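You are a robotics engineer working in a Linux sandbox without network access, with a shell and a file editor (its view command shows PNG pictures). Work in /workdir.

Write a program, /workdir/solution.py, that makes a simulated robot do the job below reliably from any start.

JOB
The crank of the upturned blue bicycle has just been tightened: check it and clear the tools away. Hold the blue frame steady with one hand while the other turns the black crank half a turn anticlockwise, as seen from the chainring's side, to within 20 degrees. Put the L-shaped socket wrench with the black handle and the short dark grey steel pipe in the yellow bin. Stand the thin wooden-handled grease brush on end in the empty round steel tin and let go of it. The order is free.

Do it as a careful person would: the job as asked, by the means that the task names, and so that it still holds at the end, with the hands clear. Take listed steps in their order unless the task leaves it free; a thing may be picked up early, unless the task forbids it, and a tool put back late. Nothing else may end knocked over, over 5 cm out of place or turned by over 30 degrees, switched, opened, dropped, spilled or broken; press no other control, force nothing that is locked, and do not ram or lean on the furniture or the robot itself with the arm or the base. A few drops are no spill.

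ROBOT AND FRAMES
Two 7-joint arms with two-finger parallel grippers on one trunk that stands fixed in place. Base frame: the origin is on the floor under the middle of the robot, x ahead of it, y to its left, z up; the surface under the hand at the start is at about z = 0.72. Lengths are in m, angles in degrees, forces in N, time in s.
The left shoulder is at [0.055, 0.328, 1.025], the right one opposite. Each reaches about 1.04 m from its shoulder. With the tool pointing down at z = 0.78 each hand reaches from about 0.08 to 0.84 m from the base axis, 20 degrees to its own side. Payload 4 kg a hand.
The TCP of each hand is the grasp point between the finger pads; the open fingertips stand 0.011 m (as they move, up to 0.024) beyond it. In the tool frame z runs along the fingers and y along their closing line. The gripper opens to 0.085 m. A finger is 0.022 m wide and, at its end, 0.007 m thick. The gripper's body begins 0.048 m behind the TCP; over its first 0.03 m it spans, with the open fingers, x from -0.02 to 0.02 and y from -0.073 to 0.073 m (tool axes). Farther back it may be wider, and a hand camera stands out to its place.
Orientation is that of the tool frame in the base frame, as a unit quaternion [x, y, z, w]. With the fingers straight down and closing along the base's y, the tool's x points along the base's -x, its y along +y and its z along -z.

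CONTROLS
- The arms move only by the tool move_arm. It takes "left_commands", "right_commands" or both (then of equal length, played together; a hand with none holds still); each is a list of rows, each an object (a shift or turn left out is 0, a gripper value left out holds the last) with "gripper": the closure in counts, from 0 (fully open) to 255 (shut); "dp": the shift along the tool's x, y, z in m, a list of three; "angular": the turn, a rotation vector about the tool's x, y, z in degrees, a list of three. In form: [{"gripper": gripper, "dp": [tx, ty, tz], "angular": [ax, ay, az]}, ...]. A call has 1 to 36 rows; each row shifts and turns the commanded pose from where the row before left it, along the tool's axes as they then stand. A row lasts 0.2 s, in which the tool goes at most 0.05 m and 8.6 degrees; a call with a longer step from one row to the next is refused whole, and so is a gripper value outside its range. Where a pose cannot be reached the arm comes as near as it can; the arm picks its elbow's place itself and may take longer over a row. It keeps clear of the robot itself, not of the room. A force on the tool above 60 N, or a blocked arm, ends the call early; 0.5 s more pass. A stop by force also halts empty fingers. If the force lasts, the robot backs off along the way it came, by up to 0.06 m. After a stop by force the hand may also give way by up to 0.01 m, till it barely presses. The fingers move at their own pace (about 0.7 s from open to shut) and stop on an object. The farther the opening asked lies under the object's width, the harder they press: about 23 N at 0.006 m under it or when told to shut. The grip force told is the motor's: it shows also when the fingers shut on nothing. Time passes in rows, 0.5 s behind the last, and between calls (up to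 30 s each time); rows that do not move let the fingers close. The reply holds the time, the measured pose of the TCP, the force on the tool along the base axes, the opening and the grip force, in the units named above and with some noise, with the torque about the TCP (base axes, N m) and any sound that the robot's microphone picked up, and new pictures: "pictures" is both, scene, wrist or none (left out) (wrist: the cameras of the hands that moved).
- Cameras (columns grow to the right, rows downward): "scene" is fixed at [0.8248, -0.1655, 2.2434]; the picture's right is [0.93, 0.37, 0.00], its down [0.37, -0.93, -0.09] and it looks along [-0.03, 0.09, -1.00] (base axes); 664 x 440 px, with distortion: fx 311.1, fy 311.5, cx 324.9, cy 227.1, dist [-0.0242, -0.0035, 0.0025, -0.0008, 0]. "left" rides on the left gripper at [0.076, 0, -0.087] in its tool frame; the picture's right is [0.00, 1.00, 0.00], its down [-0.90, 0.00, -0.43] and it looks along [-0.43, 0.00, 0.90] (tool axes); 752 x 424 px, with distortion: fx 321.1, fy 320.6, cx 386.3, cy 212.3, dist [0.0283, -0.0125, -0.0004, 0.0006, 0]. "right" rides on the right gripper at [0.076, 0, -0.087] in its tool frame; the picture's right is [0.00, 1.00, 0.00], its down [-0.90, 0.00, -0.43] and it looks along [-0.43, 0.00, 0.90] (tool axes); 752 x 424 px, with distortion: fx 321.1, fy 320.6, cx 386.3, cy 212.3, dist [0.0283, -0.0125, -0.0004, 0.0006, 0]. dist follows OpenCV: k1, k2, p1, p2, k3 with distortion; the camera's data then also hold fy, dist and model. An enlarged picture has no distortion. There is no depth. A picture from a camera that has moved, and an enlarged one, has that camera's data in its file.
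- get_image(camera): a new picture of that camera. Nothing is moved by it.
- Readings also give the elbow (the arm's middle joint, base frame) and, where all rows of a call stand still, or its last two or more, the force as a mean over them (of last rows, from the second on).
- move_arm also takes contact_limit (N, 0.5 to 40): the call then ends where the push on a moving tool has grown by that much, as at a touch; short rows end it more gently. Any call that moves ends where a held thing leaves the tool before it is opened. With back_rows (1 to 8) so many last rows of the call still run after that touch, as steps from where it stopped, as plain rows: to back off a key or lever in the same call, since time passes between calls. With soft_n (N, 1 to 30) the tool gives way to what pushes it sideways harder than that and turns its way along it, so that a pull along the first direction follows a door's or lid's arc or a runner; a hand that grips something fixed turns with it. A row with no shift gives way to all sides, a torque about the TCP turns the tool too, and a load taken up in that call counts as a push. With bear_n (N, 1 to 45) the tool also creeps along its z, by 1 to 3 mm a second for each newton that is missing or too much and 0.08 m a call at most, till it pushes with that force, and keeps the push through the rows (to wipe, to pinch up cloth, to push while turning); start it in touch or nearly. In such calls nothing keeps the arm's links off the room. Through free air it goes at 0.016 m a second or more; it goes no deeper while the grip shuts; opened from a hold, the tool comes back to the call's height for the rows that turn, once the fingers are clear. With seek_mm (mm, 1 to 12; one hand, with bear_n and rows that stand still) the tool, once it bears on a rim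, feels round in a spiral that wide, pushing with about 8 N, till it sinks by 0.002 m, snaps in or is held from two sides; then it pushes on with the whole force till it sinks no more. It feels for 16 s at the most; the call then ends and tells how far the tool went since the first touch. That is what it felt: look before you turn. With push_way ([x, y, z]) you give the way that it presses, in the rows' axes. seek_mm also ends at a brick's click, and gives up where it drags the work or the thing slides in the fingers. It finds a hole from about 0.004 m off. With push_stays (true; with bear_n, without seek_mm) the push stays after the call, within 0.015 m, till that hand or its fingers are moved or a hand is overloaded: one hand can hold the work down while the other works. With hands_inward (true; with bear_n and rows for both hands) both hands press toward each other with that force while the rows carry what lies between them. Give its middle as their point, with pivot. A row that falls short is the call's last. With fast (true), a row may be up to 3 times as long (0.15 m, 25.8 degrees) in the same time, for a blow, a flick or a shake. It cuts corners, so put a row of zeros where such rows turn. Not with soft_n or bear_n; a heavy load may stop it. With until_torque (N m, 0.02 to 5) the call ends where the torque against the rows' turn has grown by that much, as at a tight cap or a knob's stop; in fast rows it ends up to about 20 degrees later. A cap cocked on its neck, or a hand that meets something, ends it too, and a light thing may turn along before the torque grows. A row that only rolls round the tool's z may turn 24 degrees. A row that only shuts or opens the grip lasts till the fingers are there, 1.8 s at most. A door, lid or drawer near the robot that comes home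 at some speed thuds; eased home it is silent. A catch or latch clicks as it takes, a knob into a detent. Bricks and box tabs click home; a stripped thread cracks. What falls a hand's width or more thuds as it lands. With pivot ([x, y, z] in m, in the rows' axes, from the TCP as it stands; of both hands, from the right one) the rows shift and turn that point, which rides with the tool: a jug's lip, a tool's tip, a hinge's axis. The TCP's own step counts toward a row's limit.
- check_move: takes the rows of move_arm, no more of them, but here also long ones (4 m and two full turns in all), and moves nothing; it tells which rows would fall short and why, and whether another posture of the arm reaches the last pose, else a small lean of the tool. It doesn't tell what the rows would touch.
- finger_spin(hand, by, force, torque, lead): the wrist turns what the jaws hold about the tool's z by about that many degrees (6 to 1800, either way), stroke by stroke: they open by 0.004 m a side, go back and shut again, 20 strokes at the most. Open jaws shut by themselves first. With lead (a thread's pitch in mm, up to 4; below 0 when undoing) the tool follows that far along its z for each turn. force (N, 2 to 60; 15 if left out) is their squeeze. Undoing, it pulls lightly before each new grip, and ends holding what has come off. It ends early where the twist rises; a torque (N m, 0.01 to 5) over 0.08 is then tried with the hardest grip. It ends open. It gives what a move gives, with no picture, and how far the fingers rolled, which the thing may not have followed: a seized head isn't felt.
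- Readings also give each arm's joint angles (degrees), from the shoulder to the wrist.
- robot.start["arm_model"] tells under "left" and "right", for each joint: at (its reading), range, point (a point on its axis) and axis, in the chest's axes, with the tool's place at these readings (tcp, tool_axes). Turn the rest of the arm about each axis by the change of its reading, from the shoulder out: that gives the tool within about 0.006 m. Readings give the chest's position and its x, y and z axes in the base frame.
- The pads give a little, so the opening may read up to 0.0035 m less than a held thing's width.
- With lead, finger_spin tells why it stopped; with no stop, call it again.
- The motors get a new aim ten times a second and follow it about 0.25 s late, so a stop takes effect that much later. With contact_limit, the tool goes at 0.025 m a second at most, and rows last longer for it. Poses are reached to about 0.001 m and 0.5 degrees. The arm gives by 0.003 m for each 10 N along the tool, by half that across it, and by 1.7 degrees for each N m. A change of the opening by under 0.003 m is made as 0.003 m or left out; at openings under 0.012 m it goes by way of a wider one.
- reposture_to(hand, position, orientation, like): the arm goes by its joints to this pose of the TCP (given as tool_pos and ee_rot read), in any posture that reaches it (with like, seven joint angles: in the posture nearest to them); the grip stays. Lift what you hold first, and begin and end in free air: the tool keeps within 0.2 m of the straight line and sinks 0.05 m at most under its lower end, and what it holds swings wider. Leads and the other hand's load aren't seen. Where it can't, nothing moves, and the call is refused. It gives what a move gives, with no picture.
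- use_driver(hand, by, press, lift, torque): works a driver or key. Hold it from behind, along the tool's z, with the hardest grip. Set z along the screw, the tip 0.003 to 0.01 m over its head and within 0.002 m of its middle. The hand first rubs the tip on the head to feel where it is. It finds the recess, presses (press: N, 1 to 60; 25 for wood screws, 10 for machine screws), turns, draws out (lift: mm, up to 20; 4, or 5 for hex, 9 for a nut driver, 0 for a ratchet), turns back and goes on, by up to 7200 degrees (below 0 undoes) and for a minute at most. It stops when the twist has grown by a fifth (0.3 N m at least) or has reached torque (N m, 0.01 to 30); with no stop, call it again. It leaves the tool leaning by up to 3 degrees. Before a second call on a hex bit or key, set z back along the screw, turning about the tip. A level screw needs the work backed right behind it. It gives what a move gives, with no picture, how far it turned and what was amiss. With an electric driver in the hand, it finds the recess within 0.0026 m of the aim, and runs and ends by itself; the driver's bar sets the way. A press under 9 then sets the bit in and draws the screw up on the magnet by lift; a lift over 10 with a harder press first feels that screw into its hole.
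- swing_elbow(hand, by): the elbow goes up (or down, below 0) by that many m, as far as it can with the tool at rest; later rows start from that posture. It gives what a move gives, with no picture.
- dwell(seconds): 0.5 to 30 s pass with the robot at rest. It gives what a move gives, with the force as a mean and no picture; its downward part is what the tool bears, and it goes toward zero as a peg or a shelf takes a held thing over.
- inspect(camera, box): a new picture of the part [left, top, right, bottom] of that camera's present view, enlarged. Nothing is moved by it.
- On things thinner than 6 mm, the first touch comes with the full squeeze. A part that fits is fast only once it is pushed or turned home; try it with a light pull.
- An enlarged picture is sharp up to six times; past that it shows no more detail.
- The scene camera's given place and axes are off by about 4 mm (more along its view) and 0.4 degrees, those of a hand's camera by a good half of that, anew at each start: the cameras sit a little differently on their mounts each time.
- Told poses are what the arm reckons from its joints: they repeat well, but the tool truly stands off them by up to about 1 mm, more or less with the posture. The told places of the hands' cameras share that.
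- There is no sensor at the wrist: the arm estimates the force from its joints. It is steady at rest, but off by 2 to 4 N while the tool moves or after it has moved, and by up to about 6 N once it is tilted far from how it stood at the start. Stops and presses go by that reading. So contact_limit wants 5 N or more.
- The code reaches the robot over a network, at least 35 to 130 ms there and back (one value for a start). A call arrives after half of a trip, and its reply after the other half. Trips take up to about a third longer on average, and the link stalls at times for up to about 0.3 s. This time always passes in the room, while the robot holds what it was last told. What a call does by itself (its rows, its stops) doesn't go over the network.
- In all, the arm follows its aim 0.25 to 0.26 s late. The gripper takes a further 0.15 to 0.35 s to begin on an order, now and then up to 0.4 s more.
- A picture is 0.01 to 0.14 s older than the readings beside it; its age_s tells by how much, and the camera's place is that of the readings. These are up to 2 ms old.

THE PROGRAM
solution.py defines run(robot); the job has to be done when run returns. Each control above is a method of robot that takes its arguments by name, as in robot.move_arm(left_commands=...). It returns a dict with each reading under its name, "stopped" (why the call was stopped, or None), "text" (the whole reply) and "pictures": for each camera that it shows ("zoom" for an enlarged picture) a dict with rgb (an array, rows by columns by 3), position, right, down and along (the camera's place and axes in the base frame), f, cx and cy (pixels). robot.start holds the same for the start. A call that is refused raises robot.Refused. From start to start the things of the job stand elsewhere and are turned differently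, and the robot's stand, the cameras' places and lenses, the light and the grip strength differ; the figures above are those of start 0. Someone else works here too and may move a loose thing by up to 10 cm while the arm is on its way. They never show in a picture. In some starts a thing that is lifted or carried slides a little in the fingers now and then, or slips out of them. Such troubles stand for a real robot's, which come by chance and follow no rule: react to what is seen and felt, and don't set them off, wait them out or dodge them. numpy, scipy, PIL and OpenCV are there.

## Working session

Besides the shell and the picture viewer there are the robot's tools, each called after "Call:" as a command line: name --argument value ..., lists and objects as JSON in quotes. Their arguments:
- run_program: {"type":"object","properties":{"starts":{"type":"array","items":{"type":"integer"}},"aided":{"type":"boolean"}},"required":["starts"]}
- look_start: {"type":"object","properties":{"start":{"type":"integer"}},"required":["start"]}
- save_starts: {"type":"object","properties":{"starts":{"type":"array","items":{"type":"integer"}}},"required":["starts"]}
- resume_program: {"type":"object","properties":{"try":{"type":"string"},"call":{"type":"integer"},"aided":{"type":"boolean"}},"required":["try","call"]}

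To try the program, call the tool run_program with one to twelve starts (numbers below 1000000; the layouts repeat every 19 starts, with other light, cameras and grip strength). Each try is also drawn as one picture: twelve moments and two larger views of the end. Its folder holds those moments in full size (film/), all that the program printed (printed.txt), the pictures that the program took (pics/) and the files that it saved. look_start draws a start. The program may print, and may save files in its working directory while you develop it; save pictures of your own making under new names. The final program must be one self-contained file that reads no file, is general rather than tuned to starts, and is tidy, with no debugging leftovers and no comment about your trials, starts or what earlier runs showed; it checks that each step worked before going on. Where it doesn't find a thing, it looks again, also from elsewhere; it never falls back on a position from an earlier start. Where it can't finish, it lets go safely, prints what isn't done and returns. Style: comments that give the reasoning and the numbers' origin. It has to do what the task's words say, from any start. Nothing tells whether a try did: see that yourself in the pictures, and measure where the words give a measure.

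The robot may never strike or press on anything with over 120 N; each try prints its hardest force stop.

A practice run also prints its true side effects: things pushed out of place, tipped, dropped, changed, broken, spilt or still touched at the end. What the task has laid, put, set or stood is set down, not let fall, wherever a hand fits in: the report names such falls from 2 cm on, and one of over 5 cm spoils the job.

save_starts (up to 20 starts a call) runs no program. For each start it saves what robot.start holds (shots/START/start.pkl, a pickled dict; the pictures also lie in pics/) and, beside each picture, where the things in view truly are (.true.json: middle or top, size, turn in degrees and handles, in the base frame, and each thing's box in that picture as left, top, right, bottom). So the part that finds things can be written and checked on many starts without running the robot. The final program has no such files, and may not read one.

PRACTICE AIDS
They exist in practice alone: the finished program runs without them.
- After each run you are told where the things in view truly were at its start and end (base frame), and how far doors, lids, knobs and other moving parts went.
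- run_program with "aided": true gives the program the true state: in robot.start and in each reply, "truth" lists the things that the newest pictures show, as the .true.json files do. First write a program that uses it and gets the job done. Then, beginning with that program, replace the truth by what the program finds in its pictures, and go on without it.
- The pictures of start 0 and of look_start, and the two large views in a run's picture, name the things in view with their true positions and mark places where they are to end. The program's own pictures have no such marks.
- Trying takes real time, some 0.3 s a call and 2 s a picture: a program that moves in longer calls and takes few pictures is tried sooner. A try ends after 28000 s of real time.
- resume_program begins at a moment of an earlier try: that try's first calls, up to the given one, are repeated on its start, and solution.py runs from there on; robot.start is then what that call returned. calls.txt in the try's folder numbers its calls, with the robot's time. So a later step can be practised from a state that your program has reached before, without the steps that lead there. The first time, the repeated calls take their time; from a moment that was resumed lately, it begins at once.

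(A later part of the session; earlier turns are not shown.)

```bash
cd /workdir/dev; sed -n 1,330p p4_job.py
```

```text
# ---------------------------------------------------------------- the job

CRUISE = FLOOR + 0.185      # a TCP this high keeps fingers and load 0.03 m over the bin's rim
DOWN = turn(X, 180)         # fingers down, with the hand's camera on the +x side
PLAY = 0.012                # how much wider than a tool the fingers open round it
TOUCH = 6.0                 # N: the lightest contact that stands out of the force reading's drift
BUMP = 10.0                 # N: for longer moves, over which the reading drifts further
ROUNDS = 10                 # a tool may be moved, slip, or need passing across, and more than once
# The hand's pose in a frame at its camera whose z axis is a line of sight. That line runs 15 degrees
# off the tool's z axis: through the middle of the part of the picture that the fingers leave free.
GAZE = turn(Y, 15) @ shift(*-CAMERA)

# Spots on the floor to look at, with the distance to look from. The first four show all that the
# hands reach; the others show it from elsewhere, for what was hidden or in glare.
LOOKOUTS = [(0.42, 0.22, 0.55), (0.42, -0.2, 0.55), (0.78, -0.16, 0.42), (0.72, 0.16, 0.42),
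            (0.36, 0.0, 0.4), (0.58, -0.05, 0.4), (0.58, -0.4, 0.4), (0.34, -0.42, 0.4),
            (0.34, 0.4, 0.45), (0.56, 0.34, 0.45), (0.84, -0.36, 0.36), (0.86, -0.06, 0.34)]


def lifted(pose, height):
    """Pose, raised to a TCP height."""
    return shift(z=height - pose[2, 3]) @ pose


def levelled(pose):
    """The pose with the same origin and compass direction whose z axis points up."""
    return shift(*pose[:3, 3]) @ turn(Z, heading(pose))


def gazing(camera, target):
    """The hand's pose that has its camera at this place, upright and aimed at the target."""
    way = np.subtract(target, camera)
    return aimed(camera, way, np.cross(way, Z)) @ GAZE


class Job:
    def __init__(self, robot):
        self.left, self.right = self.arms = Arm(robot, "left"), Arm(robot, "right")
        self.where = {}             # the pose at which each thing has been seen
        self.presumed = {}          # where to look first for a thing that was let go, or has strayed
        self.floor = FloorMap()
        self.crank_goal = None      # the angle half a turn on from the first one seen
        self.last_grasp = None
        self.misses = []            # grasps that did not get hold of their tool

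    # ------------------------------------------------------------ common

    @property
    def holder(self):
        return next((arm for arm in self.arms if arm.held), None)

    def solids(self, *but):
        """Everything known to be in the way, except the things named."""
        shapes = {BIKE: bike_solids, BIN: bin_solids, TIN: tin_solids,
                  WRENCH: WRENCH.solids, PIPE: PIPE.solids, BRUSH: BRUSH.solids}
        return ROBOT_STAND + [solid for thing, pose in self.where.items() if thing not in but
                              for solid in shapes[thing](pose)]

    @staticmethod
    def easiest(arm, paths, costs, batch=24):
        """The path with the least cost and strain together, as (path, first posture, that sum),
        or None. Paths are tried cheapest first, until no further one can win."""
        order = [k for k in np.argsort(costs) if np.isfinite(costs[k])]
        best, now = None, arm.joints if arm.held else None
        for first in range(0, len(order), batch):
            part = order[first:first + batch]
            if best and costs[part[0]] >= best[2]:
                break
            postures, strains = arm.chain.postures([paths[k] for k in part], now)
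            sums = strains + [costs[k] for k in part]
            k = sums.argmin()
            if sums[k] < (best[2] if best else np.inf):
                best = paths[part[k]], postures[k], sums[k]
        return best

    @staticmethod
    def rest(arm):
        """Go out to the arm's own side, where it is in the way of nothing."""
        aside = shift(0.33, 0.55 * arm.outward, FLOOR + 0.42) @ DOWN
        if not arm.at(aside, 0.02, 10):
            arm.travel(aside)

    def make_room(self, arm):
        self.rest(self.left if arm is self.right else self.right)

    def unfold(self):
        """Turn each hand's camera outward, which brings all joints near the middle of their range."""
        for arm in self.arms:
            goal = shift(*arm.pose[:3, 3]) @ DOWN
            if not arm.reposture(goal, arm.chain.postures([[goal]])[0][0]):
                arm.travel(goal)
        return True

    # ------------------------------------------------------------ looking

    def look_down(self, x, y, distance):
        """A view of a spot on the floor, from as nearly overhead as the arm and the bicycle allow,
        or None. A hand with a load does the looking itself."""
        arm = self.holder or (self.left if y > 0 else self.right)
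        bearing = np.degrees(np.arctan2(y - 0.33 * arm.outward, x))
        slants = np.array([-20, -9, 0, 10, 20, 30, 40])
        poses = np.array([shift(x, y, FLOOR) @ turn(Z, bearing / 2) @ turn(Y, -slant)
                          @ shift(z=distance) @ DOWN @ GAZE for slant in slants])
        free = clearance(poses, hand_balls(arm.OPEN), self.solids()) > 0.06
        choice = self.easiest(arm, poses[:, None], np.where(free, np.abs(slants) / 40, np.inf))
        if not choice:
            return None
        self.make_room(arm)
        if not arm.held and arm.opening < 0.08:
            arm.grip(arm.OPEN)
        arm.travel(choice[0][0], choice[1])
        view = arm.look()
        self.floor.add(view)
        return view

    def search(self, *things):
        """Look until the place of each of these things is known: first where it is presumed, then
        all over the floor. A doubtful find is taken only if no lookout shows a better one."""
        spots = [(pose[0, 3], pose[1, 3] + aside, 0.5) for aside in (0, 0.12, -0.12)
                 for thing, pose in self.presumed.items() if thing in things]
        doubtful = {}
        for lookout in spots + LOOKOUTS:
            missing = [thing for thing in things if thing not in self.where]
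            if not missing:
                break
            view = self.look_down(*lookout)
            for thing in missing if view else ():
                pose, margin = find(thing, view, self.presumed.get(thing))
                if margin > SURE:
                    self.where[thing] = pose
                elif margin > doubtful.get(thing, (None, 0))[1]:
                    doubtful[thing] = pose, margin
        for thing in things:
            self.presumed.pop(thing, None)
            if thing in doubtful:
                self.where.setdefault(thing, doubtful[thing][0])

    def survey(self):
        """Find everything before anything is moved, so that each is known as an obstacle, too."""
        self.search(BIN, TIN, WRENCH, PIPE, BRUSH)
        return True

    def locate(self, thing):
        self.search(thing)
        if thing not in self.where:
            raise Trouble(f"the {thing} is nowhere to be seen")

    def doubt(self, thing):
        self.presumed[thing] = self.where.pop(thing)

    def confirm(self, thing, view):
        """Take a thing's place anew from this view. Returns whether it shows the thing."""
        pose, margin = find(thing, view, self.where[thing])
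        if margin > SURE:
            self.where[thing] = pose
        return margin > SURE

    def watch(self, tool, arm):
        """Look at a tool from where the hand is, until two pictures agree. Returns its pose."""
        for _ in range(5):
            before = self.where[tool]
            if not self.confirm(tool, arm.look()):
                self.doubt(tool)
                raise Trouble(f"the {tool} is no longer where it was")
            off, turned = apart(before, self.where[tool])
            if off < 0.004 and turned < 3:
                return self.where[tool]
        raise Trouble(f"the {tool} does not come to rest")

    # ------------------------------------------------------------ crank

    def find_bike(self):
        """Both hands look ahead; the two pictures together give the frame's place."""
        for x, y, z in ((0.5, 0.25, 1.42), (0.56, 0.2, 1.3)):
            views = []
            for arm in self.arms:
                arm.travel(gazing((x, y * arm.outward, z), (1.0, 0.1 * arm.outward, 1.18)))
                views.append(arm.look())
            if (pose := find_frame(views)) is not None:
                self.where[BIKE] = pose
                return
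        raise Trouble("the blue frame is nowhere to be seen")

    def read_crank(self):
        """Look at the chainring from two places; this also sets the frame's place exactly.
        Returns the crank's angle, anticlockwise from the rear."""
        for places in (((0.17, -0.31, 0.03), (0.0, -0.33, 0.04)),
                       ((0.12, -0.3, -0.08), (0.02, -0.3, 0.12))):
            views = []
            for place in places:
                camera, spindle = placed(self.where[BIKE], [place, (0, -CRANK_OUT, 0)])
                self.right.travel(gazing(camera, spindle))
                views.append(self.right.look())
            if seen := find_crank(views, self.where[BIKE]):
                self.where[BIKE], angle = seen
                return angle
        del self.where[BIKE]
        raise Trouble("the crank cannot be made out")

    @contextlib.contextmanager
    def frame_held(self):
        """The left hand grips the down tube, far enough from the spindle to leave the other hand
        its circle. Whatever happens, it lets go and withdraws at the end."""
        arm, (a, b, radius) = self.left, DOWN_TUBE
        tube = unit(np.subtract(b, a))
        grips = [self.where[BIKE] @ aimed(a + 0.2 * tube + 0.005 * Y, Y, way * np.cross(tube, Y))
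                 for way in (1, -1)]
        choice = self.easiest(arm, [[grip @ shift(z=-back) for back in (0.22, 0.15, 0.07, 0.0)]
                                    for grip in grips], [0, 0])
        if not choice:
            raise Trouble("the frame is out of reach")
        path, posture, _ = choice
        arm.travel(path[0], posture)
        try:
            arm.go(path[1:3])
            arm.go(path[3:], contact_limit=BUMP)
            arm.grip(0)
            if abs(arm.opening - 2 * radius) > 0.012:
                raise Trouble(f"the fingers met {arm.opening:.3f} m, which is not the down tube")
            yield
        finally:
            arm.grip(arm.OPEN)
            arm.move(path[:1])

    def swing_crank(self, begin, end):
        """Take the crank arm with the right hand and carry it from one angle to another."""
        arm, bike = self.right, self.where[BIKE]

        def away(pose):
            """Back along the fingers, then straight out from the bicycle's side."""
            return [pose @ shift(z=-0.05), *[shift(*-out * bike[:3, 1]) @ pose for out in (0.1, 0.16)]]

        # The fingers go just outside the chainring. Leaning outward by 18 degrees, the hand has
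        # its wrist on the spindle's axis, so the arm stays nearly still while the hand rolls.
        lean = np.radians(18)
        fingers = np.cos(lean) * Y + np.sin(lean) * X
        grips = [aimed((RING_RADIUS + 0.027, -CRANK_OUT, 0), fingers, way * Z) for way in (1, -1)]
        angles = np.linspace(begin, end, 2 + int(abs(end - begin) / 12))
        arcs = [[bike @ turn(Y, -angle) @ grip for angle in angles] for grip in grips]
        choice = self.easiest(arm, [away(arc[0])[::-1] + arc + away(arc[-1]) for arc in arcs], [0, 0])
        if not choice:
            raise Trouble("the crank's circle is out of reach")
        path, posture, _ = choice
        arm.grip(0.05)
        arm.travel(path[0], posture)
        try:
            arm.go(path[1:3])
            arm.go(path[3:4], contact_limit=BUMP)
            arm.grip(0)
            if not 0.012 < arm.opening < 0.028:
                raise Trouble(f"the fingers met {arm.opening:.3f} m, which is not the crank arm")
            if stopped := arm.move(path[4:-3], angle=4.1):          # 20 degrees a second
                raise Trouble(f"the crank did not turn freely ({stopped})")
        finally:
            arm.grip(0.05)
            arm.move(away(arm.aim))
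            arm.grip(arm.OPEN)

    def turn_crank(self):
        """Look at the crank and turn it by what is missing. Returns whether nothing was missing."""
        if BIKE not in self.where:
            self.find_bike()
        angle = self.read_crank()
        if self.crank_goal is None:
            self.crank_goal = angle + 180
        missing = (self.crank_goal - angle + 90) % 360 - 90
        print('  crank', angle, missing, self.where[BIKE][:3, 3].round(3), round(heading(self.where[BIKE]), 1))  # DEV
        if abs(missing) < 10:               # half of the 20 degrees allowed
            return True
        with self.frame_held():
            self.swing_crank(angle, angle + missing)
        return False

    # ------------------------------------------------------------ taking a tool

    def grasps(self, tool):
        """The ways to take a lying tool, as (tool poses, their costs)."""
        lying = self.where[tool]
        opening = 2 * tool.radius + PLAY
        tips = [(x, y * (opening / 2 + 0.0075), fingertip(opening - PLAY / 2))
                for x in (-0.011, 0.011) for y in (-1, 1)]
        if tool is BRUSH:
            # Leaning toward the handle's end, the hand still points well down once the brush
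            # is upright.
            leans = [(0, 30, 0.0), (0, 22, 0.2), (0, 12, 0.5), (0, 0, 0.8), (0, -15, 1.2),
                     (180, -22, 0.6), (180, -10, 0.8), (180, 5, 1.0), (180, 18, 1.2), (180, 30, 1.3)]
        else:
            # Leaning away from its camera, the hand is narrow enough for the bin either way round.
            # But the more it leans, the less of the pads bears on the tool.
            leans = [(flip, pitch, cost) for flip in (0, 180)
                     for pitch, cost in ((0, 0.2), (10, 0.0), (18, 0.3), (26, 0.8), (34, 1.5))]
        # The wrench goes in with the hand leaning over its socket, so it is taken that way.
        rolls = (-4 * np.sign(lying[2, 2]), 0) if tool is WRENCH else (0,)
        poses, costs = [], []
        for hold, roll, (flip, pitch, cost), aside in itertools.product(
                tool.holds, rolls, leans, (0, -0.003, 0.003)):
            pose = (levelled(lying) @ shift(hold, aside) @ turn(X, roll) @ turn(Z, flip)
                    @ turn(Y, -pitch) @ DOWN)
            # As deep as can be: the lowest corner of a fingertip ends 1.5 mm over the floor.
            sink = (placed(pose, tips)[:, 2].min() - FLOOR - 0.0015) / -pose[2, 2]
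            poses.append(pose @ shift(z=sink))
            costs.append(cost + tool.weight * 25 * abs(hold - tool.holds[0]) + 60 * abs(aside)
                         + 0.03 * abs(roll - rolls[0]))
        poses = np.array(poses)
        # A finger that grazes another round tool only rolls it aside, but from all else the hand
        # keeps as far as a place may be misjudged: 4 mm at least, and 12 mm where it can.
        loose = [solid for other in TOOLS if other is not tool and other in self.where
                 for solid in other.solids(self.where[other])]
        grazes, gaps = clearance(poses, hand_balls(opening), loose), self.room(tool, poses)
        costs = costs + 150 * (np.maximum(0.005 - grazes, 0) + np.maximum(0.012 - gaps, 0))
        # Things that it does not know may be in the way, too. So a grasp like one that has missed
        # costs more, and after two misses it is out.
        missed = sum(np.maximum(1 - np.array([apart(pose, miss) for pose in poses]) @ (1 / 0.03, 1 / 40), 0)
                     for miss in self.misses)
        return poses, np.where((grazes > -0.004) & (gaps > 0.004) & (missed < 1.5), costs + missed, np.inf)

    @staticmethod
    def approach(grasp):
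        """From over a grasp down into it; the last stretch runs along the fingers."""
        return [lifted(grasp @ shift(z=-0.1), CRUISE), grasp @ shift(z=-0.045), grasp]

    def room(self, tool, grasps):
        """For each grasp, how near the hand comes to anything but the tools on its way down."""
        over, near, goal = np.swapaxes([self.approach(grasp) for grasp in grasps], 0, 1)
        way = [*np.linspace(over, near, 8), *np.linspace(near, goal, 6)]
        hand, solids = hand_balls(2 * tool.radius + PLAY), self.solids(*TOOLS)
        return np.min([clearance(poses, hand, solids) for poses in way], axis=0)

    def plan_take(self, tool, destination):
```

```bash
cd /workdir/dev; sed -n 330,640p p4_job.py; cat rep.py; cat /tmp/show.py
```

```text
    def plan_take(self, tool, destination):
        """The best (arm, grasp, posture) for which destination(arm, tool, hold) has a place, or None."""
        poses, costs = self.grasps(tool)
        order = [k for k in np.argsort(costs)[:150] if np.isfinite(costs[k])]
        best, least = None, np.inf
        for arm in self.arms if order else ():
            postures, strains = arm.chain.postures([self.approach(poses[k]) for k in order])
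            # Far over on the other arm's side it would come too near that arm.
            sums = costs[order] + strains + 10 * max(-arm.outward * self.where[tool][1, 3] - 0.25, 0)
            tried = []
            for n in np.argsort(sums):
                grasp = poses[order[n]]
                if sums[n] >= least:
                    break
                # Grasps that are turned alike have the same places open to them.
                if any(apart(grasp, other)[1] < 3 for other in tried):
                    continue
                tried.append(grasp)
                place = destination(arm, tool, inverse(grasp) @ self.where[tool])
                if place and sums[n] + place[2] < least:
                    best, least = (arm, grasp, postures[n]), sums[n] + place[2]
        print('  plan', tool, destination.__name__, best and best[0].side, round(least, 2), best and (inverse(best[1]) @ self.where[tool])[:3, [0, 3]].T.round(3).tolist())  # DEV
        return best

    def take(self, tool, arm, grasp, posture):
        """Close in on the tool, looking at it again at each stop, then grip and lift it."""
        self.make_room(arm)
        planned = self.where[tool]
        self.misses.append(grasp)   # until it has held
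        arm.grip(2 * tool.radius + PLAY)
        arm.travel(self.approach(grasp)[0], posture)
        for close in (False, True):
            seen = self.watch(tool, arm)
            _, near, goal = self.approach(seen @ inverse(planned) @ grasp)
            off, turned = apart(planned, seen)
            if off > 0.015 or turned > 8 or self.room(tool, [goal])[0] < 0.002:
                if close:           # from here, one end of it may be out of the picture
                    self.doubt(tool)
                raise Trouble(f"the {tool} lies {off:.3f} m and {turned:.0f} degrees off the plan")
            arm.go([near], contact_limit=BUMP)
        self.doubt(tool)            # from here on it may be pushed
        arm.move([goal], contact_limit=TOUCH)
        if not arm.at(goal, 0.005):
            raise Trouble(f"the fingers met something beside the {tool}")
        arm.grip(0)
        if abs(arm.opening - 2 * tool.radius) > 0.005:
            met = arm.opening
            arm.grip(max(met, 2 * tool.radius) + 0.007)
            raise Trouble(f"the fingers met {met:.3f} m, which is not the {tool}")
        arm.held, arm.hold = tool, inverse(arm.pose) @ self.presumed.pop(tool)
        arm.hold[1, 3] = 0          # closing has drawn it to the middle
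        self.last_grasp = goal
        self.misses.clear()
        arm.go([shift(z=0.04) @ arm.aim], step=0.012)
        arm.look()
        arm.rise(CRUISE, step=0.03)

    def let_go(self, arm):
        tool, arm.held = arm.held, None
        self.presumed[tool] = arm.pose @ arm.hold
        arm.grip(2 * tool.radius + 0.007)

    @staticmethod
    def lying_flat(hold):
        """The hand's pose over a tool that lies along x at the origin, the side up that it was
        taken from."""
        hand = inverse(hold)
        return hand if hand[2, 2] < 0 else turn(X, 180) @ hand

    def carry(self, arm, container, destination):
        """Bring the tool over its container, and see that both are as the plan has them.
        Returns the path that goes on from there."""
        checked = container != BIN
        for _ in range(5):
            self.locate(container)
            place = destination(arm, arm.held, arm.hold)
            if not place:
                raise Trouble(f"the {arm.side} hand cannot bring the {arm.held} into the {container}")
            path, posture, _ = place
            if arm.at(path[0], 0.03, 12):
                arm.go(path[:1], step=0.02)
            else:
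                arm.travel(path[0], posture)
            planned = inverse(self.where[container]) @ path[0] @ arm.hold
            view = arm.look()
            # Little of the bin shows from this close, and in glare too little. If that is not
            # enough, it is sought from above, in case it has been moved.
            if not checked:
                checked = True
                if not self.confirm(BIN, view):
                    self.doubt(BIN)
                    continue
            off, turned = apart(planned, inverse(self.where[container]) @ path[0] @ arm.hold)
            print('  carry', round(off, 4), round(turned, 1))  # DEV
            if off < 0.0025 and turned < 1.5:
                return path
        raise Trouble(f"the {arm.held} does not stay lined up with the {container}")

    # ------------------------------------------------------------ bin

    def place_in_bin(self, arm, tool, hold):
        """Where the hand can lay the tool on the bin's floor: (path, posture, cost) or None."""
        box = self.where[BIN]
        load = np.column_stack([placed(hold, tool.balls[:, :3]), tool.balls[:, 3]])
        hand = hand_balls(2 * tool.radius + 0.007)
        poses, costs = [], []
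        for way, roll in itertools.product((0, 180), range(-24, 25, 4)):
            pose = turn(Z, way) @ turn(X, roll) @ self.lying_flat(hold)
            # The knuckles are the widest part, so they go in the middle.
            knuckles = placed(pose, [(0, 0, -0.073)])[0]
            lowest = (placed(pose, load[:, :3])[:, 2] - load[:, 3]).min()
            for along in np.arange(-0.02, 0.025, 0.004):
                poses.append(box @ shift(along, -knuckles[1], BIN_FLOOR - lowest) @ pose)
                costs.append(60 * (-lowest - tool.radius) + abs(roll) / 100)
        poses = np.array(poses)
        balls = np.vstack([hand, load])
        walls = np.min([clearance(shift(z=up) @ poses, balls, bin_solids(box))
                        for up in np.arange(0, 0.13, 0.02)], axis=0)
        # The pipe has to cross the wrench's socket, but should miss its handle.
        inside = [solid for other in (WRENCH, PIPE) if other in self.where
                  for solid in other.solids(self.where[other])[:2]]
        contents = clearance(poses, balls, inside)
        costs = (costs + 200 * np.maximum(0.008 - walls, 0) + 20 * np.maximum(0.03 - walls, 0)
                 + 100 * np.maximum(0.006 - contents, 0))
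        costs[(walls < 0.002) | (clearance(poses, hand, self.solids(BIN, WRENCH, PIPE)) < 0.01)] = np.inf
        return self.easiest(arm, [[lifted(pose, CRUISE), shift(z=0.07) @ pose, pose] for pose in poses],
                            costs)

    def lay_in_bin(self, arm):
        path = self.carry(arm, BIN, self.place_in_bin)
        arm.move([shift(z=-0.003) @ path[-1]], contact_limit=TOUCH)
        # It may come to rest on the other tool, which is 0.025 m thick at most.
        if arm.pose[2, 3] > path[-1][2, 3] + 0.035:
            self.doubt(BIN)
            raise Trouble(f"the {arm.held} met something over the bin's floor")
        self.let_go(arm)
        arm.go([path[0]], step=0.02)

    # ------------------------------------------------------------ floor

    def place_on_floor(self, arm, tool, hold):
        """A free spot that both hands reach, to take the tool anew: (path, posture, cost) or None."""
        spots = np.array([shift(x, y, FLOOR + tool.radius) @ turn(Z, yaw)
                          for x in np.arange(0.36, 0.57, 0.025) for y in np.arange(-0.15, 0.151, 0.025)
                          for yaw in range(0, 360, 30)])
        poses = spots @ self.lying_flat(hold)
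        spots = poses @ hold
        solids = self.solids(tool)
        gaps = np.minimum(clearance(spots, tool.balls, solids),
                          clearance(poses, hand_balls(0.04), solids))
        costs = (30 * np.maximum(0.06 - gaps, 0) + 2 * np.abs(spots[:, 1, 3])
                 + 5 * self.floor.crowding(placed(spots, tool.balls[:, :3])))
        costs[gaps < 0.02] = np.inf
        return self.easiest(arm, [[lifted(pose, CRUISE), pose] for pose in poses], costs)

    def lay_on_floor(self, arm):
        """Lay the tool on a free spot or, failing that, back where it was taken from."""
        back = [lifted(self.last_grasp, CRUISE), self.last_grasp], None, 0
        (over, pose), posture, _ = self.place_on_floor(arm, arm.held, arm.hold) or back
        arm.travel(over, posture)
        arm.go([shift(z=0.04) @ pose], contact_limit=BUMP)
        arm.move([shift(z=-0.003) @ pose], contact_limit=TOUCH)
        self.let_go(arm)
        arm.go([arm.aim @ shift(z=-0.045), over], step=0.02)

    # ------------------------------------------------------------ tin

    def place_in_tin(self, arm, tool, hold):
        """Where the hand can stand the brush in the tin: (path, posture, cost) or None."""
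        # Bristles down, it leans on the rim by 12 degrees: twice what tips it over the edge of its
        # foot, so it will not fall the other way, yet a friction of 0.23 keeps that foot from
        # sliding. It leans away from the hand, which then points down more steeply.
        lean = 12
        foot = TIN_RADIUS - 0.002 - tool.radius - TIN_TOP * np.tan(np.radians(lean))
        standing = (shift(-foot, 0, TIN_FLOOR + 0.001) @ turn(Y, 90 - lean)
                    @ shift(-tool.bars[-1][1][0]) @ self.lying_flat(hold))
        sides = np.array([self.where[TIN] @ turn(Z, yaw) for yaw in range(0, 360, 15)])
        poses = sides @ standing
        gaps = clearance(poses, hand_balls(0.04), self.solids(TIN, tool))
        # The arm, from the gripper's body on, has to stay well over what lies on the floor.
        low = placed(poses, hand_balls(0.04)[:, :3])[..., 2].min(1) < TIN_TOP + FLOOR + 0.02
        costs = np.where((gaps > 0.015) & ~low, 20 * np.maximum(0.05 - gaps, 0), np.inf)
        # It goes down through the middle of the tin and only then over to the rim.
        middles = sides @ shift(0.02) @ standing
        paths = [[shift(z=0.11) @ middle, shift(z=0.02) @ middle, shift(z=0.008) @ pose, pose,
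                  pose @ shift(z=-0.08)] for pose, middle in zip(poses, middles)]
        return self.easiest(arm, paths, costs)

    def stand_in_tin(self, arm):
        # Once the brush is upright the camera looks past the tin, so it is looked at beforehand.
        view = self.look_down(*self.where[TIN][:2, 3], 0.32)
        if view and not self.confirm(TIN, view):
            self.doubt(TIN)
        path = self.carry(arm, TIN, self.place_in_tin)
        arm.move(path[1:4], contact_limit=TOUCH)
        if arm.pose[2, 3] > path[3][2, 3] + 0.015:
            self.doubt(TIN)
            raise Trouble("the brush met something over the tin's floor")
        self.let_go(arm)
        self.left.tallest = self.right.tallest = np.ptp(BRUSH.balls[:, 0]) + 2 * BRUSH.radius
        arm.grip(0.05)
        arm.go([path[4]], step=0.02)
        arm.go([shift(z=0.1) @ arm.aim])

    def brush_stands(self):
        """Look at the tin from two sides. Returns whether the brush is seen to stand in it."""
        x, y = self.where[TIN][:2, 3]
        spots = [(x, y + 0.17), (x, y - 0.17), (x + 0.15, y)]
        views = []
        for view in filter(None, (self.look_down(*spot, 0.45) for spot in spots)):
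            self.confirm(TIN, view)
            for other in views:
                if (pose := find_standing([other, view], self.where[TIN])) is not None:
                    self.where[BRUSH] = pose
                    return True
            views.append(view)
        return False

    # ------------------------------------------------------------ one step, from start to end

    def is_home(self, tool, container):
        """Look for the tool. Returns whether it is in its container already."""
        if tool is BRUSH:
            # It can be in the tin only if it left the hand over or near the rim.
            last, tin = self.presumed.get(BRUSH), self.where[TIN]
            if last is not None and last[2, 3] > FLOOR + 0.05 and apart(last, tin)[0] < 0.25:
                if self.brush_stands():
                    return True
            self.locate(BRUSH)
            return False
        self.locate(tool)
        inside = placed(inverse(self.where[container]) @ self.where[tool], tool.balls[:, :3])
        return (np.abs(inside[:, :2]) < BIN_HALF).all()

    def clear_away(self, tool, container):
        """Look for the tool and put it in its container. Returns whether it was there already."""
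        destination, deliver = ((self.place_in_bin, self.lay_in_bin) if container == BIN
                                else (self.place_in_tin, self.stand_in_tin))
        self.locate(container)
        if self.is_home(tool, container):
            return True
        if not (plan := self.plan_take(tool, destination)):
            # No hand gets it from here to there: it is laid down where both reach it.
            plan, deliver = self.plan_take(tool, self.place_on_floor), self.lay_on_floor
        if not plan:
            self.doubt(tool)
            self.misses.clear()
            raise Trouble(f"no hand can take the {tool} where it lies")
        self.take(tool, *plan)
        deliver(plan[0])
        return False

    def recover(self):
        """Rise out of wherever the hands are, and lay down what they hold."""
        for arm in self.arms:
            arm.rise(CRUISE, step=0.02)
            if arm.held:
                self.lay_on_floor(arm)

    def withdraw(self):
        for arm in self.arms:
            self.rest(arm)
        return True

    def persist(self, step, *arguments):
        """Repeat a step until it sees its work done. Returns whether it came to that."""
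        for _ in range(ROUNDS):
            try:
                self.recover()
                if step(*arguments):
                    return True
            except Lost as lost:
                print(f"Looking again: {lost}.")
                self.presumed[lost.tool] = lost.place
            except Trouble as trouble:
                print(f"Looking again: {trouble}.")
        return False


def run(robot):
    robot = wrap(robot)  # DEV
    job = Job(robot)
    # The crank comes first, while the hands are empty. The standing brush is the easiest thing to
    # knock over, so it comes last.
    steps = {"unfolding the arms": (job.unfold,),
             "turning the crank by half a turn": (job.turn_crank,),
             "looking over the floor": (job.survey,),
             "putting the socket wrench in the bin": (job.clear_away, WRENCH, BIN),
             "putting the pipe in the bin": (job.clear_away, PIPE, BIN),
             "standing the brush in the tin": (job.clear_away, BRUSH, TIN),
             "taking the hands away": (job.withdraw,)}
    undone = [name for name, step in steps.items() if not job.persist(*step)]
    print("Not done: " + "; ".join(undone) + "." if undone else "Each step is seen to be done.")
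import sys,glob,re
for d in sorted(sum([glob.glob('/workdir/runs/%s_*'%a) for a in sys.argv[1:]],[])):
    L=open(d+'/log.txt').read().splitlines()
    views=sum(l.startswith('  view') for l in L)
    stops=[re.sub(r'.*?(#\d+ ).*?(\[.*?\]).*?F (\[.*?\]).*stopped in (row \d+) \(\w+ hand\): (.{30}).*',r'\1\2 \3 \4 \5',l) for l in L if l.startswith('   #') and 'stopped' in l]
    heard=[l.split()[0]+l[l.index("('heard"):] for l in L if "('heard" in l]
    cr=[l.split()[2] for l in L if l.startswith('  crank')]
    car=[l.split()[1] for l in L if l.startswith('  carry')]
    hold=[l.split()[-3] for l in L if l.startswith('  hold') and abs(float(l.split()[-3]))>0.003]
    print(d.split('/')[-1],'v',views,'cr',cr[1:],'carry',len(car),'hold',hold,stops,heard,[l for l in L if not l.startswith(' ') and not l.startswith('Each')],*[l for l in L if 'refused' in l])
import sys,pickle,cv2,numpy as np
run=sys.argv[1]; ims=[]
for n in sys.argv[2:]:
    d=pickle.load(open(f'runs/{run}/v{int(n):03d}.pkl','rb'))
    im=np.ascontiguousarray(d['pic']['rgb'][...,::-1]); cv2.putText(im,n,(5,25),0,0.8,(0,0,255),2); ims.append(im)
if len(ims)%2: ims.append(ims[0]*0)
cv2.imwrite('v/show.png',np.vstack([np.hstack(ims[i:i+2]) for i in range(0,len(ims),2)]))
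```

```bash
cd /workdir; ls runs | tail -12; ls runs/021_start88 | head -80; grep -n "view 1[3-9]\|view 2[0-2]\|yellow bin" runs/021_start88/log.txt | head -50
```

```text
019_start48
019_start54
019_start61
020_start67
020_start76
020_start81
020_start88
020_start95
021_start67
021_start76
021_start81
021_start88
calls.txt
film
film.png
log.txt
pics
printed.txt
solution.py
v001.pkl
v002.pkl
v003.pkl
v004.pkl
v005.pkl
v006.pkl
v007.pkl
v008.pkl
v009.pkl
v010.pkl
v011.pkl
v012.pkl
v013.pkl
v014.pkl
v015.pkl
v016.pkl
v017.pkl
v018.pkl
v019.pkl
v020.pkl
v021.pkl
v022.pkl
v023.pkl
v024.pkl
v025.pkl
v026.pkl
v027.pkl
v028.pkl
v029.pkl
v030.pkl
v031.pkl
v032.pkl
v033.pkl
v034.pkl
v035.pkl
v036.pkl
v037.pkl
v038.pkl
v039.pkl
v040.pkl
v041.pkl
v042.pkl
v043.pkl
v044.pkl
v045.pkl
v046.pkl
v047.pkl
v048.pkl
v049.pkl
v050.pkl
v051.pkl
v052.pkl
v053.pkl
v054.pkl
v055.pkl
v056.pkl
v057.pkl
v058.pkl
v059.pkl
v060.pkl
v061.pkl
v062.pkl
v063.pkl
v064.pkl
v065.pkl
56:  find yellow bin | [0.449, 0.1654] -156 0.62 1.00
91:  view 13 take<clear_away cpu 21
98:  view 14 carry<_c cpu 21
100:  find yellow bin | [0.5441, 0.2079] -156 0.53 0.42 | [0.4464, 0.1638] -156 0.48 0.39
103:  view 15 carry<_c cpu 22
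119:  view 16 look_down<search cpu 22
125:  view 17 watch<take cpu 28
128:  view 18 watch<take cpu 30
134:  view 19 take<clear_away cpu 31
140:  view 20 carry<_c cpu 31
142:  find yellow bin | [0.3422, 0.1527] 25 0.62 0.44 | [0.4456, 0.1699] -161 0.10 0.35
145:  view 21 look_down<search cpu 32
147:  find yellow bin | [0.3961, 0.1786] -155 0.57 0.50 | [0.4504, 0.1593] -157 -0.14 0.48
149:  view 22 look_down<search cpu 33
151:  find yellow bin | [0.3974, 0.1795] -156 0.73 0.55 | [0.4449, 0.1675] -155 0.08 0.76
155:  find yellow bin | [0.3962, 0.178] -155 0.56 0.58 | [0.4427, 0.172] -161 0.00 0.58
159:  find yellow bin | [0.3958, 0.1787] -155 0.68 0.49 | [0.4451, 0.1601] -153 0.06 0.56
163:  find yellow bin | [0.3964, 0.1773] -155 0.57 0.74 | [0.4391, 0.1677] -147 0.12 0.93
167:  find yellow bin | [0.5175, 0.0925] 111 0.99 0.01 | [0.4464, 0.1638] -156 0.00 0.00
171:  find yellow bin | [0.45, 0.2725] -56 0.80 0.03 | [0.4464, 0.1638] -150 0.16 0.00
175:  find yellow bin | [0.3981, 0.1781] -156 0.54 0.72 | [0.4435, 0.1715] -157 0.14 0.71
179:  find yellow bin | [0.3936, 0.1731] 24 0.60 0.36 | [0.4442, 0.162] -158 -0.01 0.40
184:  find yellow bin | [0.36, -0.05] 100 0.97 0.01 | [0.4464, 0.1638] -156 0.00 0.00
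188:  find yellow bin | [0.393, 0.1789] -155 0.61 0.93 | [0.4454, 0.1528] -156 0.26 0.55
228:  find yellow bin | [0.3213, 0.278] 24 0.50 0.33 | [0.3921, 0.1761] -155 0.48 0.31
269:  find yellow bin | [0.3099, 0.2713] 24 0.45 0.34 | [0.3919, 0.1766] -155 0.44 0.26
274:  find yellow bin | [0.4038, 0.1829] -156 0.62 0.68 | [0.3955, 0.1789] -156 0.67 0.61
```

```bash
cd /workdir; sed -n 88,146p runs/021_start88/log.txt | cut -c1-230; python3 /tmp/show.py 021_start88 15 16 17 18 19 20
```

```text
   #67 t=199 move r n=2 cl [0.8099, -0.2006, 0.7493] q 12 67 4 51 0 45 2 F [0.2, 1.0, 1.0] o 0.032 0.0 
   #68 t=201 move r n=1 [0.8101, -0.2007, 0.7497] q 12 67 4 51 0 44 2 F [0.4, -0.9, 3.1] o 0.0209 45.3 
   #69 t=202 move r n=4 [0.8094, -0.2003, 0.7879] q 12 64 4 50 0 48 2 F [-0.2, -2.2, -2.4] o 0.0205 44.7 
  view 13 take<clear_away cpu 21
  hold socket wrench 0.0 0.65 0.65
   #71 t=204 move r n=4 [0.8089, -0.2005, 0.9046] q 12 58 4 42 0 63 2 F [1.1, -0.6, -3.1] o 0.0205 44.7 
   #72 t=205 move r n=1 [0.8085, -0.2007, 0.9277] q 12 57 4 39 0 67 2 F [-0.2, 0.3, -1.8] o 0.0205 44.8 
   #73 t=206 move r n=2 [0.8095, -0.2006, 0.9297] q 12 57 4 39 0 67 2 F [-0.1, -0.5, -0.1] o 0.0205 44.7 
   #74 t=210 move r n=18 [0.4548, 0.1524, 0.9297] q 66 42 10 70 15 60 -39 F [-0.4, 0.9, -2.3] o 0.0205 45.0 
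   #75 t=211 move r n=1 [0.4553, 0.153, 0.9058] q 66 44 10 72 15 57 -40 F [-0.4, -0.1, -2.9] o 0.0205 44.4 
  view 14 carry<_c cpu 21
  hold socket wrench 0.001 0.73 0.68
  find yellow bin | [0.5441, 0.2079] -156 0.53 0.42 | [0.4464, 0.1638] -156 0.48 0.39
  carry 0.0041 0.3
   #77 t=213 move r n=1 [0.4509, 0.1503, 0.9049] q 66 43 10 73 15 57 -40 F [0.4, 1.0, -2.7] o 0.0205 45.3 
  view 15 carry<_c cpu 22
  hold socket wrench 0.0 0.75 0.75
  carry 0.0 0.0
Looking again: injected.
   #79 t=214 move r n=1 [0.4512, 0.1498, 0.9297] q 66 42 10 71 15 60 -39 F [-0.9, -1.3, -3.7] o 0.0205 44.5 
   #80 t=216 move r n=6 [0.534, 0.0018, 0.93] q 51 35 14 84 8 52 -44 F [0.1, -0.1, -1.5] o 0.0205 45.1 
   #81 t=216 move r n=1 [0.5343, 0.0018, 0.9059] q 51 37 14 85 8 48 -45 F [-0.4, -2.4, -1.0] o 0.0205 45.4 
   #82 t=222 move r n=3 cl [0.5336, 0.0015, 0.7902] q 52 47 14 91 8 32 -48 F [0.5, -0.4, -2.3] o 0.0205 44.4 
   #83 t=224 move r n=2 cl [0.534, 0.0023, 0.7516] q 52 51 15 92 8 28 -49 F [-0.8, -1.5, -1.5] o 0.0205 44.6 stopped in row 2 (right hand): the force on the tool changed by as much as was asked; the commanded pose now lies on the 
   #84 t=226 move r n=1 [0.5341, 0.0023, 0.7517] q 52 51 15 92 8 28 -49 F [-1.0, -1.6, 0.7] o 0.0277 0.0 
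   #85 t=228 move r n=9 [0.5334, 0.0012, 0.9054] q 51 36 14 86 8 48 -44 F [-1.5, -0.1, 0.7] o 0.0277 0.0 
   #86 t=229 move r n=1 [0.5338, 0.0011, 0.9456] q 51 34 14 82 8 54 -43 F [1.2, -0.3, 0.4] o 0.0277 0.1 
   #87 t=231 repo r n=0 [0.432, -0.274, 1.0421] q 28 7 13 100 8 69 -19 F [1.1, -0.8, 0.5] o 0.0277 0.0 
   #88 t=235 repo r n=0 [0.3296, -0.5502, 1.1394] q -19 4 23 85 -2 91 42 F [-0.1, -0.2, 1.7] o 0.0277 0.0 
   #89 t=238 repo l n=0 [0.4083, 0.2818, 1.1284] q -5 1 -17 91 5 82 -5 F [0.5, 0.9, 0.7] o 0.085 0.2 
   #90 t=241 repo l n=0 [0.4867, 0.0142, 1.1161] q 39 20 -1 71 7 75 -25 F [0.2, 1.4, -0.6] o 0.085 0.2 
  view 16 look_down<search cpu 22
  find socket wrench | [0.5387, 0.0025] -1 0.70 1.00 | [0.5388, 0.0024] -1 0.70 1.00
  plan socket wrench place_in_bin left 1.8 [[0.985, -0.0, 0.174], [-0.005, 0.0, 0.017]]
   #92 t=249 move l n=1 [0.4866, 0.0147, 1.1165] q 39 20 -1 71 7 75 -25 F [0.3, 1.2, 0.0] o 0.0324 0.1 
   #93 t=250 move l n=5 [0.5239, 0.0108, 0.9457] q 36 32 1 83 2 54 -36 F [-0.5, -0.8, -0.5] o 0.0324 0.0 
   #94 t=251 move l n=1 [0.5239, 0.0104, 0.9057] q 36 34 1 87 2 48 -36 F [0.2, -0.3, -0.3] o 0.0324 0.1 
  view 17 watch<take cpu 28
  find socket wrench | [0.5363, 0.0033] -1 0.72 1.00 | [0.5363, 0.0032] -1 0.72 1.00
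   #96 t=258 move l n=3 cl [0.5302, 0.0077, 0.7925] q 36 45 1 92 2 33 -37 F [0.4, 1.2, -0.2] o 0.0324 0.1 
  view 18 watch<take cpu 30
  find socket wrench | [0.5368, 0.0025] -1 0.71 1.00 | [0.5368, 0.0025] -1 0.71 1.00
   #98 t=260 move l n=1 cl [0.5306, 0.0068, 0.7924] q 36 45 1 92 2 33 -37 F [-0.5, 0.7, -1.7] o 0.0324 0.0 
   #99 t=262 move l n=2 cl [0.5388, 0.0033, 0.7481] q 36 50 2 90 2 29 -37 F [-0.2, 0.9, 0.4] o 0.0324 0.1 
   #100 t=264 move l n=1 [0.5384, 0.0035, 0.748] q 36 50 2 91 2 29 -37 F [-0.8, 1.4, 0.6] o 0.0205 44.8 
   #101 t=265 move l n=4 [0.538, 0.0036, 0.7887] q 36 46 1 90 2 34 -36 F [1.1, -0.3, -5.4] o 0.0205 44.6 
  view 19 take<clear_away cpu 31
  hold socket wrench -0.001 0.63 0.59
   #103 t=266 move l n=4 [0.5382, 0.004, 0.9053] q 36 36 1 83 2 50 -36 F [0.5, -0.1, -3.3] o 0.0205 44.4 
   #104 t=267 move l n=1 [0.5386, 0.0041, 0.9289] q 36 35 1 81 2 54 -36 F [-0.2, -1.4, -2.2] o 0.0205 45.0 
   #105 t=272 move l n=22 [0.4343, 0.175, 0.9299] q -1 37 -39 88 20 79 112 F [0.1, -1.4, -1.9] o 0.0205 44.9 
   #106 t=273 move l n=1 [0.4349, 0.1744, 0.9052] q 0 39 -39 90 21 75 111 F [-0.1, 0.1, -1.9] o 0.0205 44.8 
  view 20 carry<_c cpu 31
  hold socket wrench -0.001 0.69 0.56
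  find yellow bin | [0.3422, 0.1527] 25 0.62 0.44 | [0.4456, 0.1699] -161 0.10 0.35
   #108 t=275 move l n=1 [0.4339, 0.1755, 0.9301] q -1 37 -39 88 20 79 112 F [-0.2, -0.2, -3.2] o 0.0205 44.9 
   #109 t=280 move l n=24 [0.3965, 0.1729, 1.1167] q 7 -2 -20 97 4 70 -18 F [1.3, 1.0, -4.6] o 0.0205 45.0 
  view 21 look_down<search cpu 32
  hold socket wrench 0.0 0.7 0.7
```

View /workdir/v/show.png

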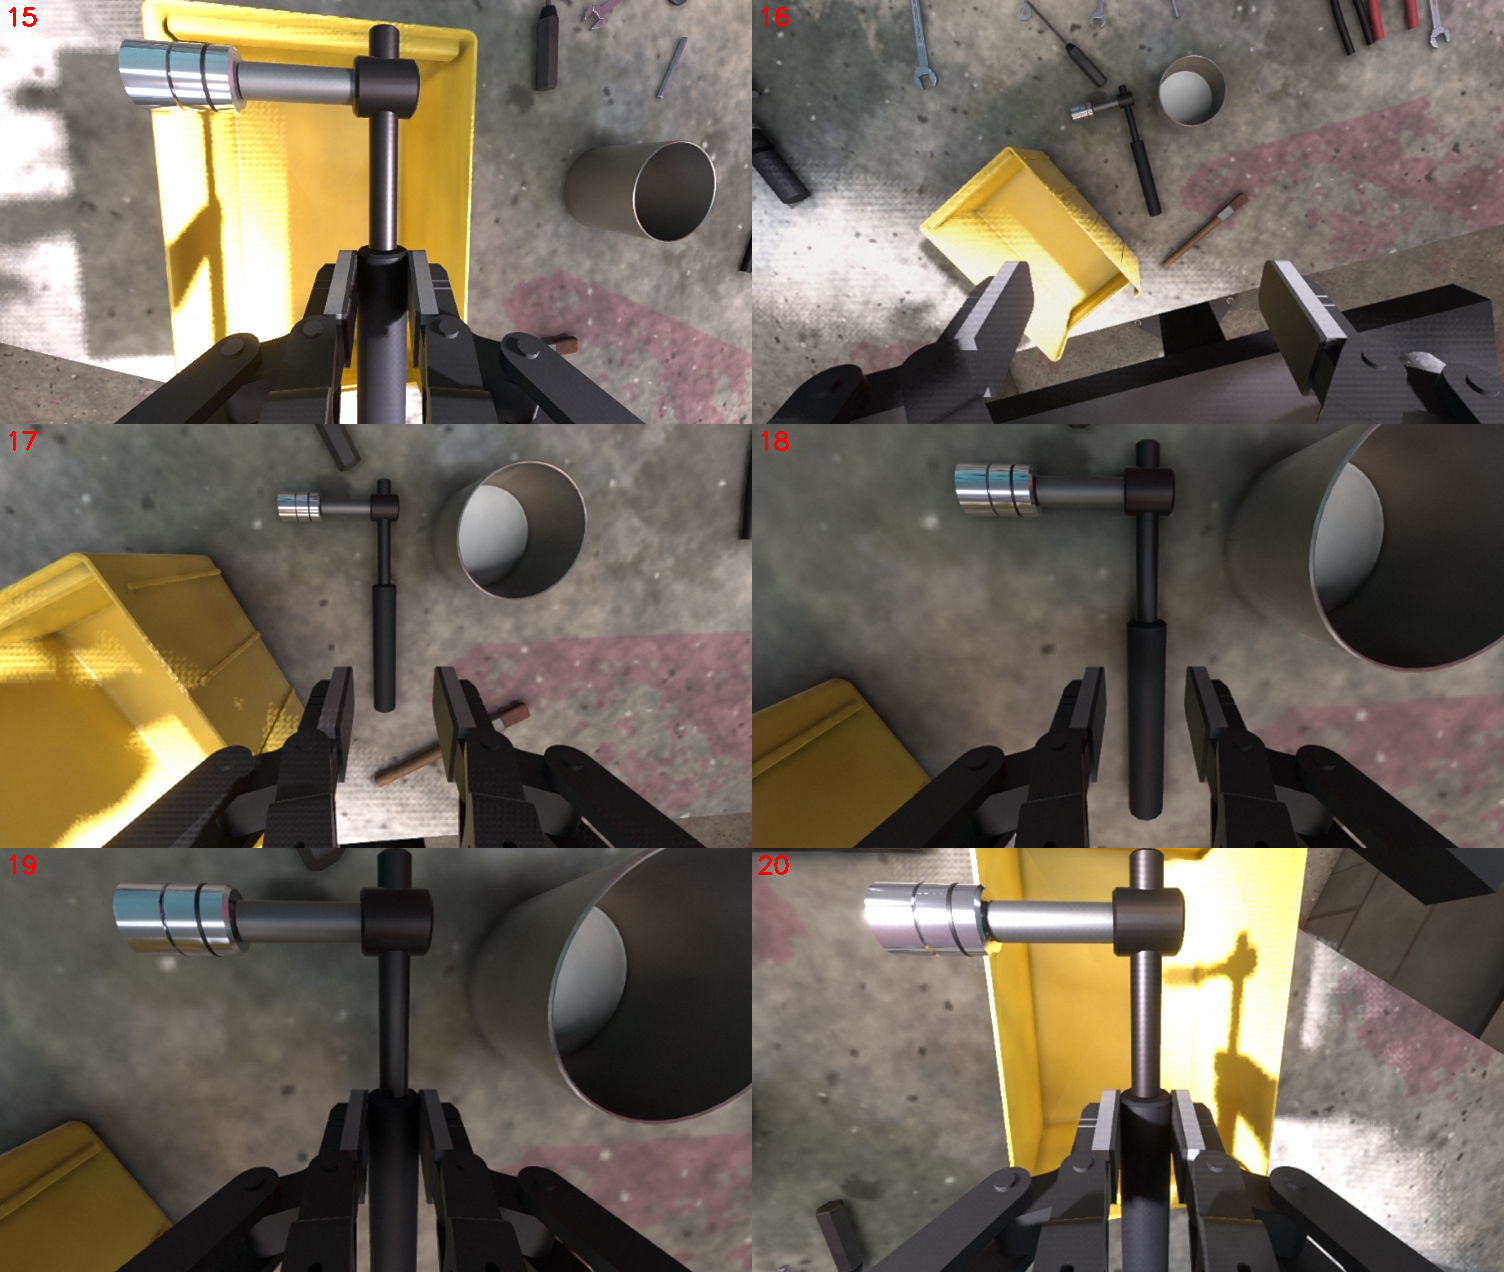

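```bash
cd /workdir/dev; cat ds2.py; cat xlib.py 2>/dev/null | head -20; cat e18.py
```

```text
# views with truth: aided truth where there is some, else the layout's start truth for things not yet touched
import glob,pickle,json,re,os,numpy as np
def layout(n):
    d=json.load(open(f'/workdir/shots/{n%19}/pics/000_scene.true.json'))
    return {t['name']:t for t in (d['things'] if 'things' in d else next(v for v in d.values() if isinstance(v,list)))}
def index(pat='0(1[05-9]|[2-9].)_'):
    out=[]
    for run in sorted(glob.glob('/workdir/runs/0*_start*')):
        if not re.search(pat,run) or not os.path.exists(run+'/log.txt'): continue
        n=int(run.split('start')[1]); L=layout(n); touched=set()
        cur=None
        for ln in open(run+'/log.txt'):
            m=re.match(r'  plan (socket wrench|steel pipe|grease brush)',ln)
            if m: cur=m.group(1)
            m=re.match(r'  view (\d+) (\S+)',ln)
            if m:
                if m.group(2).startswith('take'): touched.add(cur)
                out.append((run+'/v%03d.pkl'%int(m.group(1)),m.group(2),{k:t for k,t in L.items() if k not in touched},cur))
    return out
def load(e):
    f,tag,L,cur=e
    v=pickle.load(open(f,'rb')); v['id']=f.split('/')[-2]+'/'+f[-7:-4]; v['cur']=cur; v['aided']=bool(v['truth'])
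    if not v['truth']: v['truth']=L
    return v
import numpy as np, pickle, cv2, os, time
from scipy.spatial.transform import Rotation as Rot
def unit(v):
    v=np.asarray(v,float); return v/np.linalg.norm(v)
CAM_P=np.array([0.076,0,-0.087])
def cam_R():
    a=unit([-0.4313,0,0.9022]); r=np.array([0,1.,0]); d=np.cross(a,r)
    return np.stack([r,d,a],1)
def look_pose(cam,target,right=(0,1,0)):
    a=unit(np.array(target,float)-cam); r=np.array(right,float); r=unit(r-a*(r@a)); d=np.cross(a,r)
    R=np.stack([r,d,a],1)@cam_R().T
    return np.array(cam)-R@CAM_P,R
def frame(z,y):
    z=unit(z); y=np.array(y,float); y=unit(y-z*(y@z)); return np.stack([np.cross(y,z),y,z],1)
class X:
    def __init__(s,robot):
        s.r=robot; s.last=robot.start; s.n=0; s.log=[]
    def pose(s,h):
        return np.array(s.last[h+'_tool_pos']),Rot.from_quat(s.last[h+'_ee_rot']).as_matrix()
    def rows(s,h,way,step=0.045,ang=8.0,grip=None):
from ev import *
import ds2,builtins
print_=print
def print(*a): pass
find.__globals__['print']=print
TH={'w':WRENCH,'p':PIPE,'b':BRUSH,'B':BIN,'t':TIN}[sys.argv[1]]
def one(e):
    v=ds2.load(e); T=true_pose(TH,v); o=v.get('offset'); w=mkview(v,True,o if o is not None and np.any(o) else off(v))
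    if v['tag'].startswith('watch') and v['cur']!=str(TH): return []
    isT=isinstance(T,np.ndarray); sk=LOOKS[TH][0]; rng=np.random.default_rng(1)
    vis=w.match(sk,T[None])[1][0] if isT and unit(w.eye-T[:3,3])[2]>0.65 else 0
    near=T@shift(*rng.normal(0,0.003,2))@turn(Z,rng.normal(0,1.5)) if vis>0.2 else None
    find.dbg=[]; find(TH,w,near); out=[]
    for kind,(P,m,sh) in zip(('all','near'),find.dbg):
        e=err(TH,T,P) if isT else (99,99,99); ok=np.hypot(e[0],e[1])<14 and (abs(e[2])<6 or TH==TIN) and P[2,2]>0
        out.append((v['id'],v['tag'],kind,in_view(m,sh),sh,vis,ok,np.round(e,1),P[:2,3].round(2).tolist()))
    return out
if __name__=='__main__':
    tags=('look_down<search','watch<take') if len(sys.argv)<3 else sys.argv[2:]
    E=[e for e in ds2.index() if e[1].startswith(tuple(tags)) and NAMES[TH] in e[2]]
    R=sum(pmap(one,E),[]); f=lambda x:round(float(x),2)
    A=[r for r in R if r[2]=='all' and r[4]>0.85]
    T=sorted([r for r in A if r[6]],key=lambda r:r[3]); F=sorted([r for r in A if not r[6]],key=lambda r:-r[3])
    print_('true',len(T),[(r[0],f(r[3])) for r in T[:5]]); print_('false',len(F),[(r[0],f(r[3]),r[8]) for r in F[:6]])
    print_('missed',[(r[0],f(r[3]),r[7]) for r in R if r[2]=='all' and r[5]>0.97 and not r[6]])
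    for tag in sorted({r[1] for r in R}):
        g=[r for r in R if r[1]==tag and r[2]=='near' and r[5]>(0.8 if tag.startswith('look') else 0)]
        if not g: continue
        e=np.abs([r[7] for r in g]); print_(tag,len(g),'sc',np.percentile([r[3] for r in g],[0,5,50]).round(2),'e95',np.percentile(e,95,axis=0).round(1),'max',e.max(0),[g[k][0] for k in e.argmax(0)])
```

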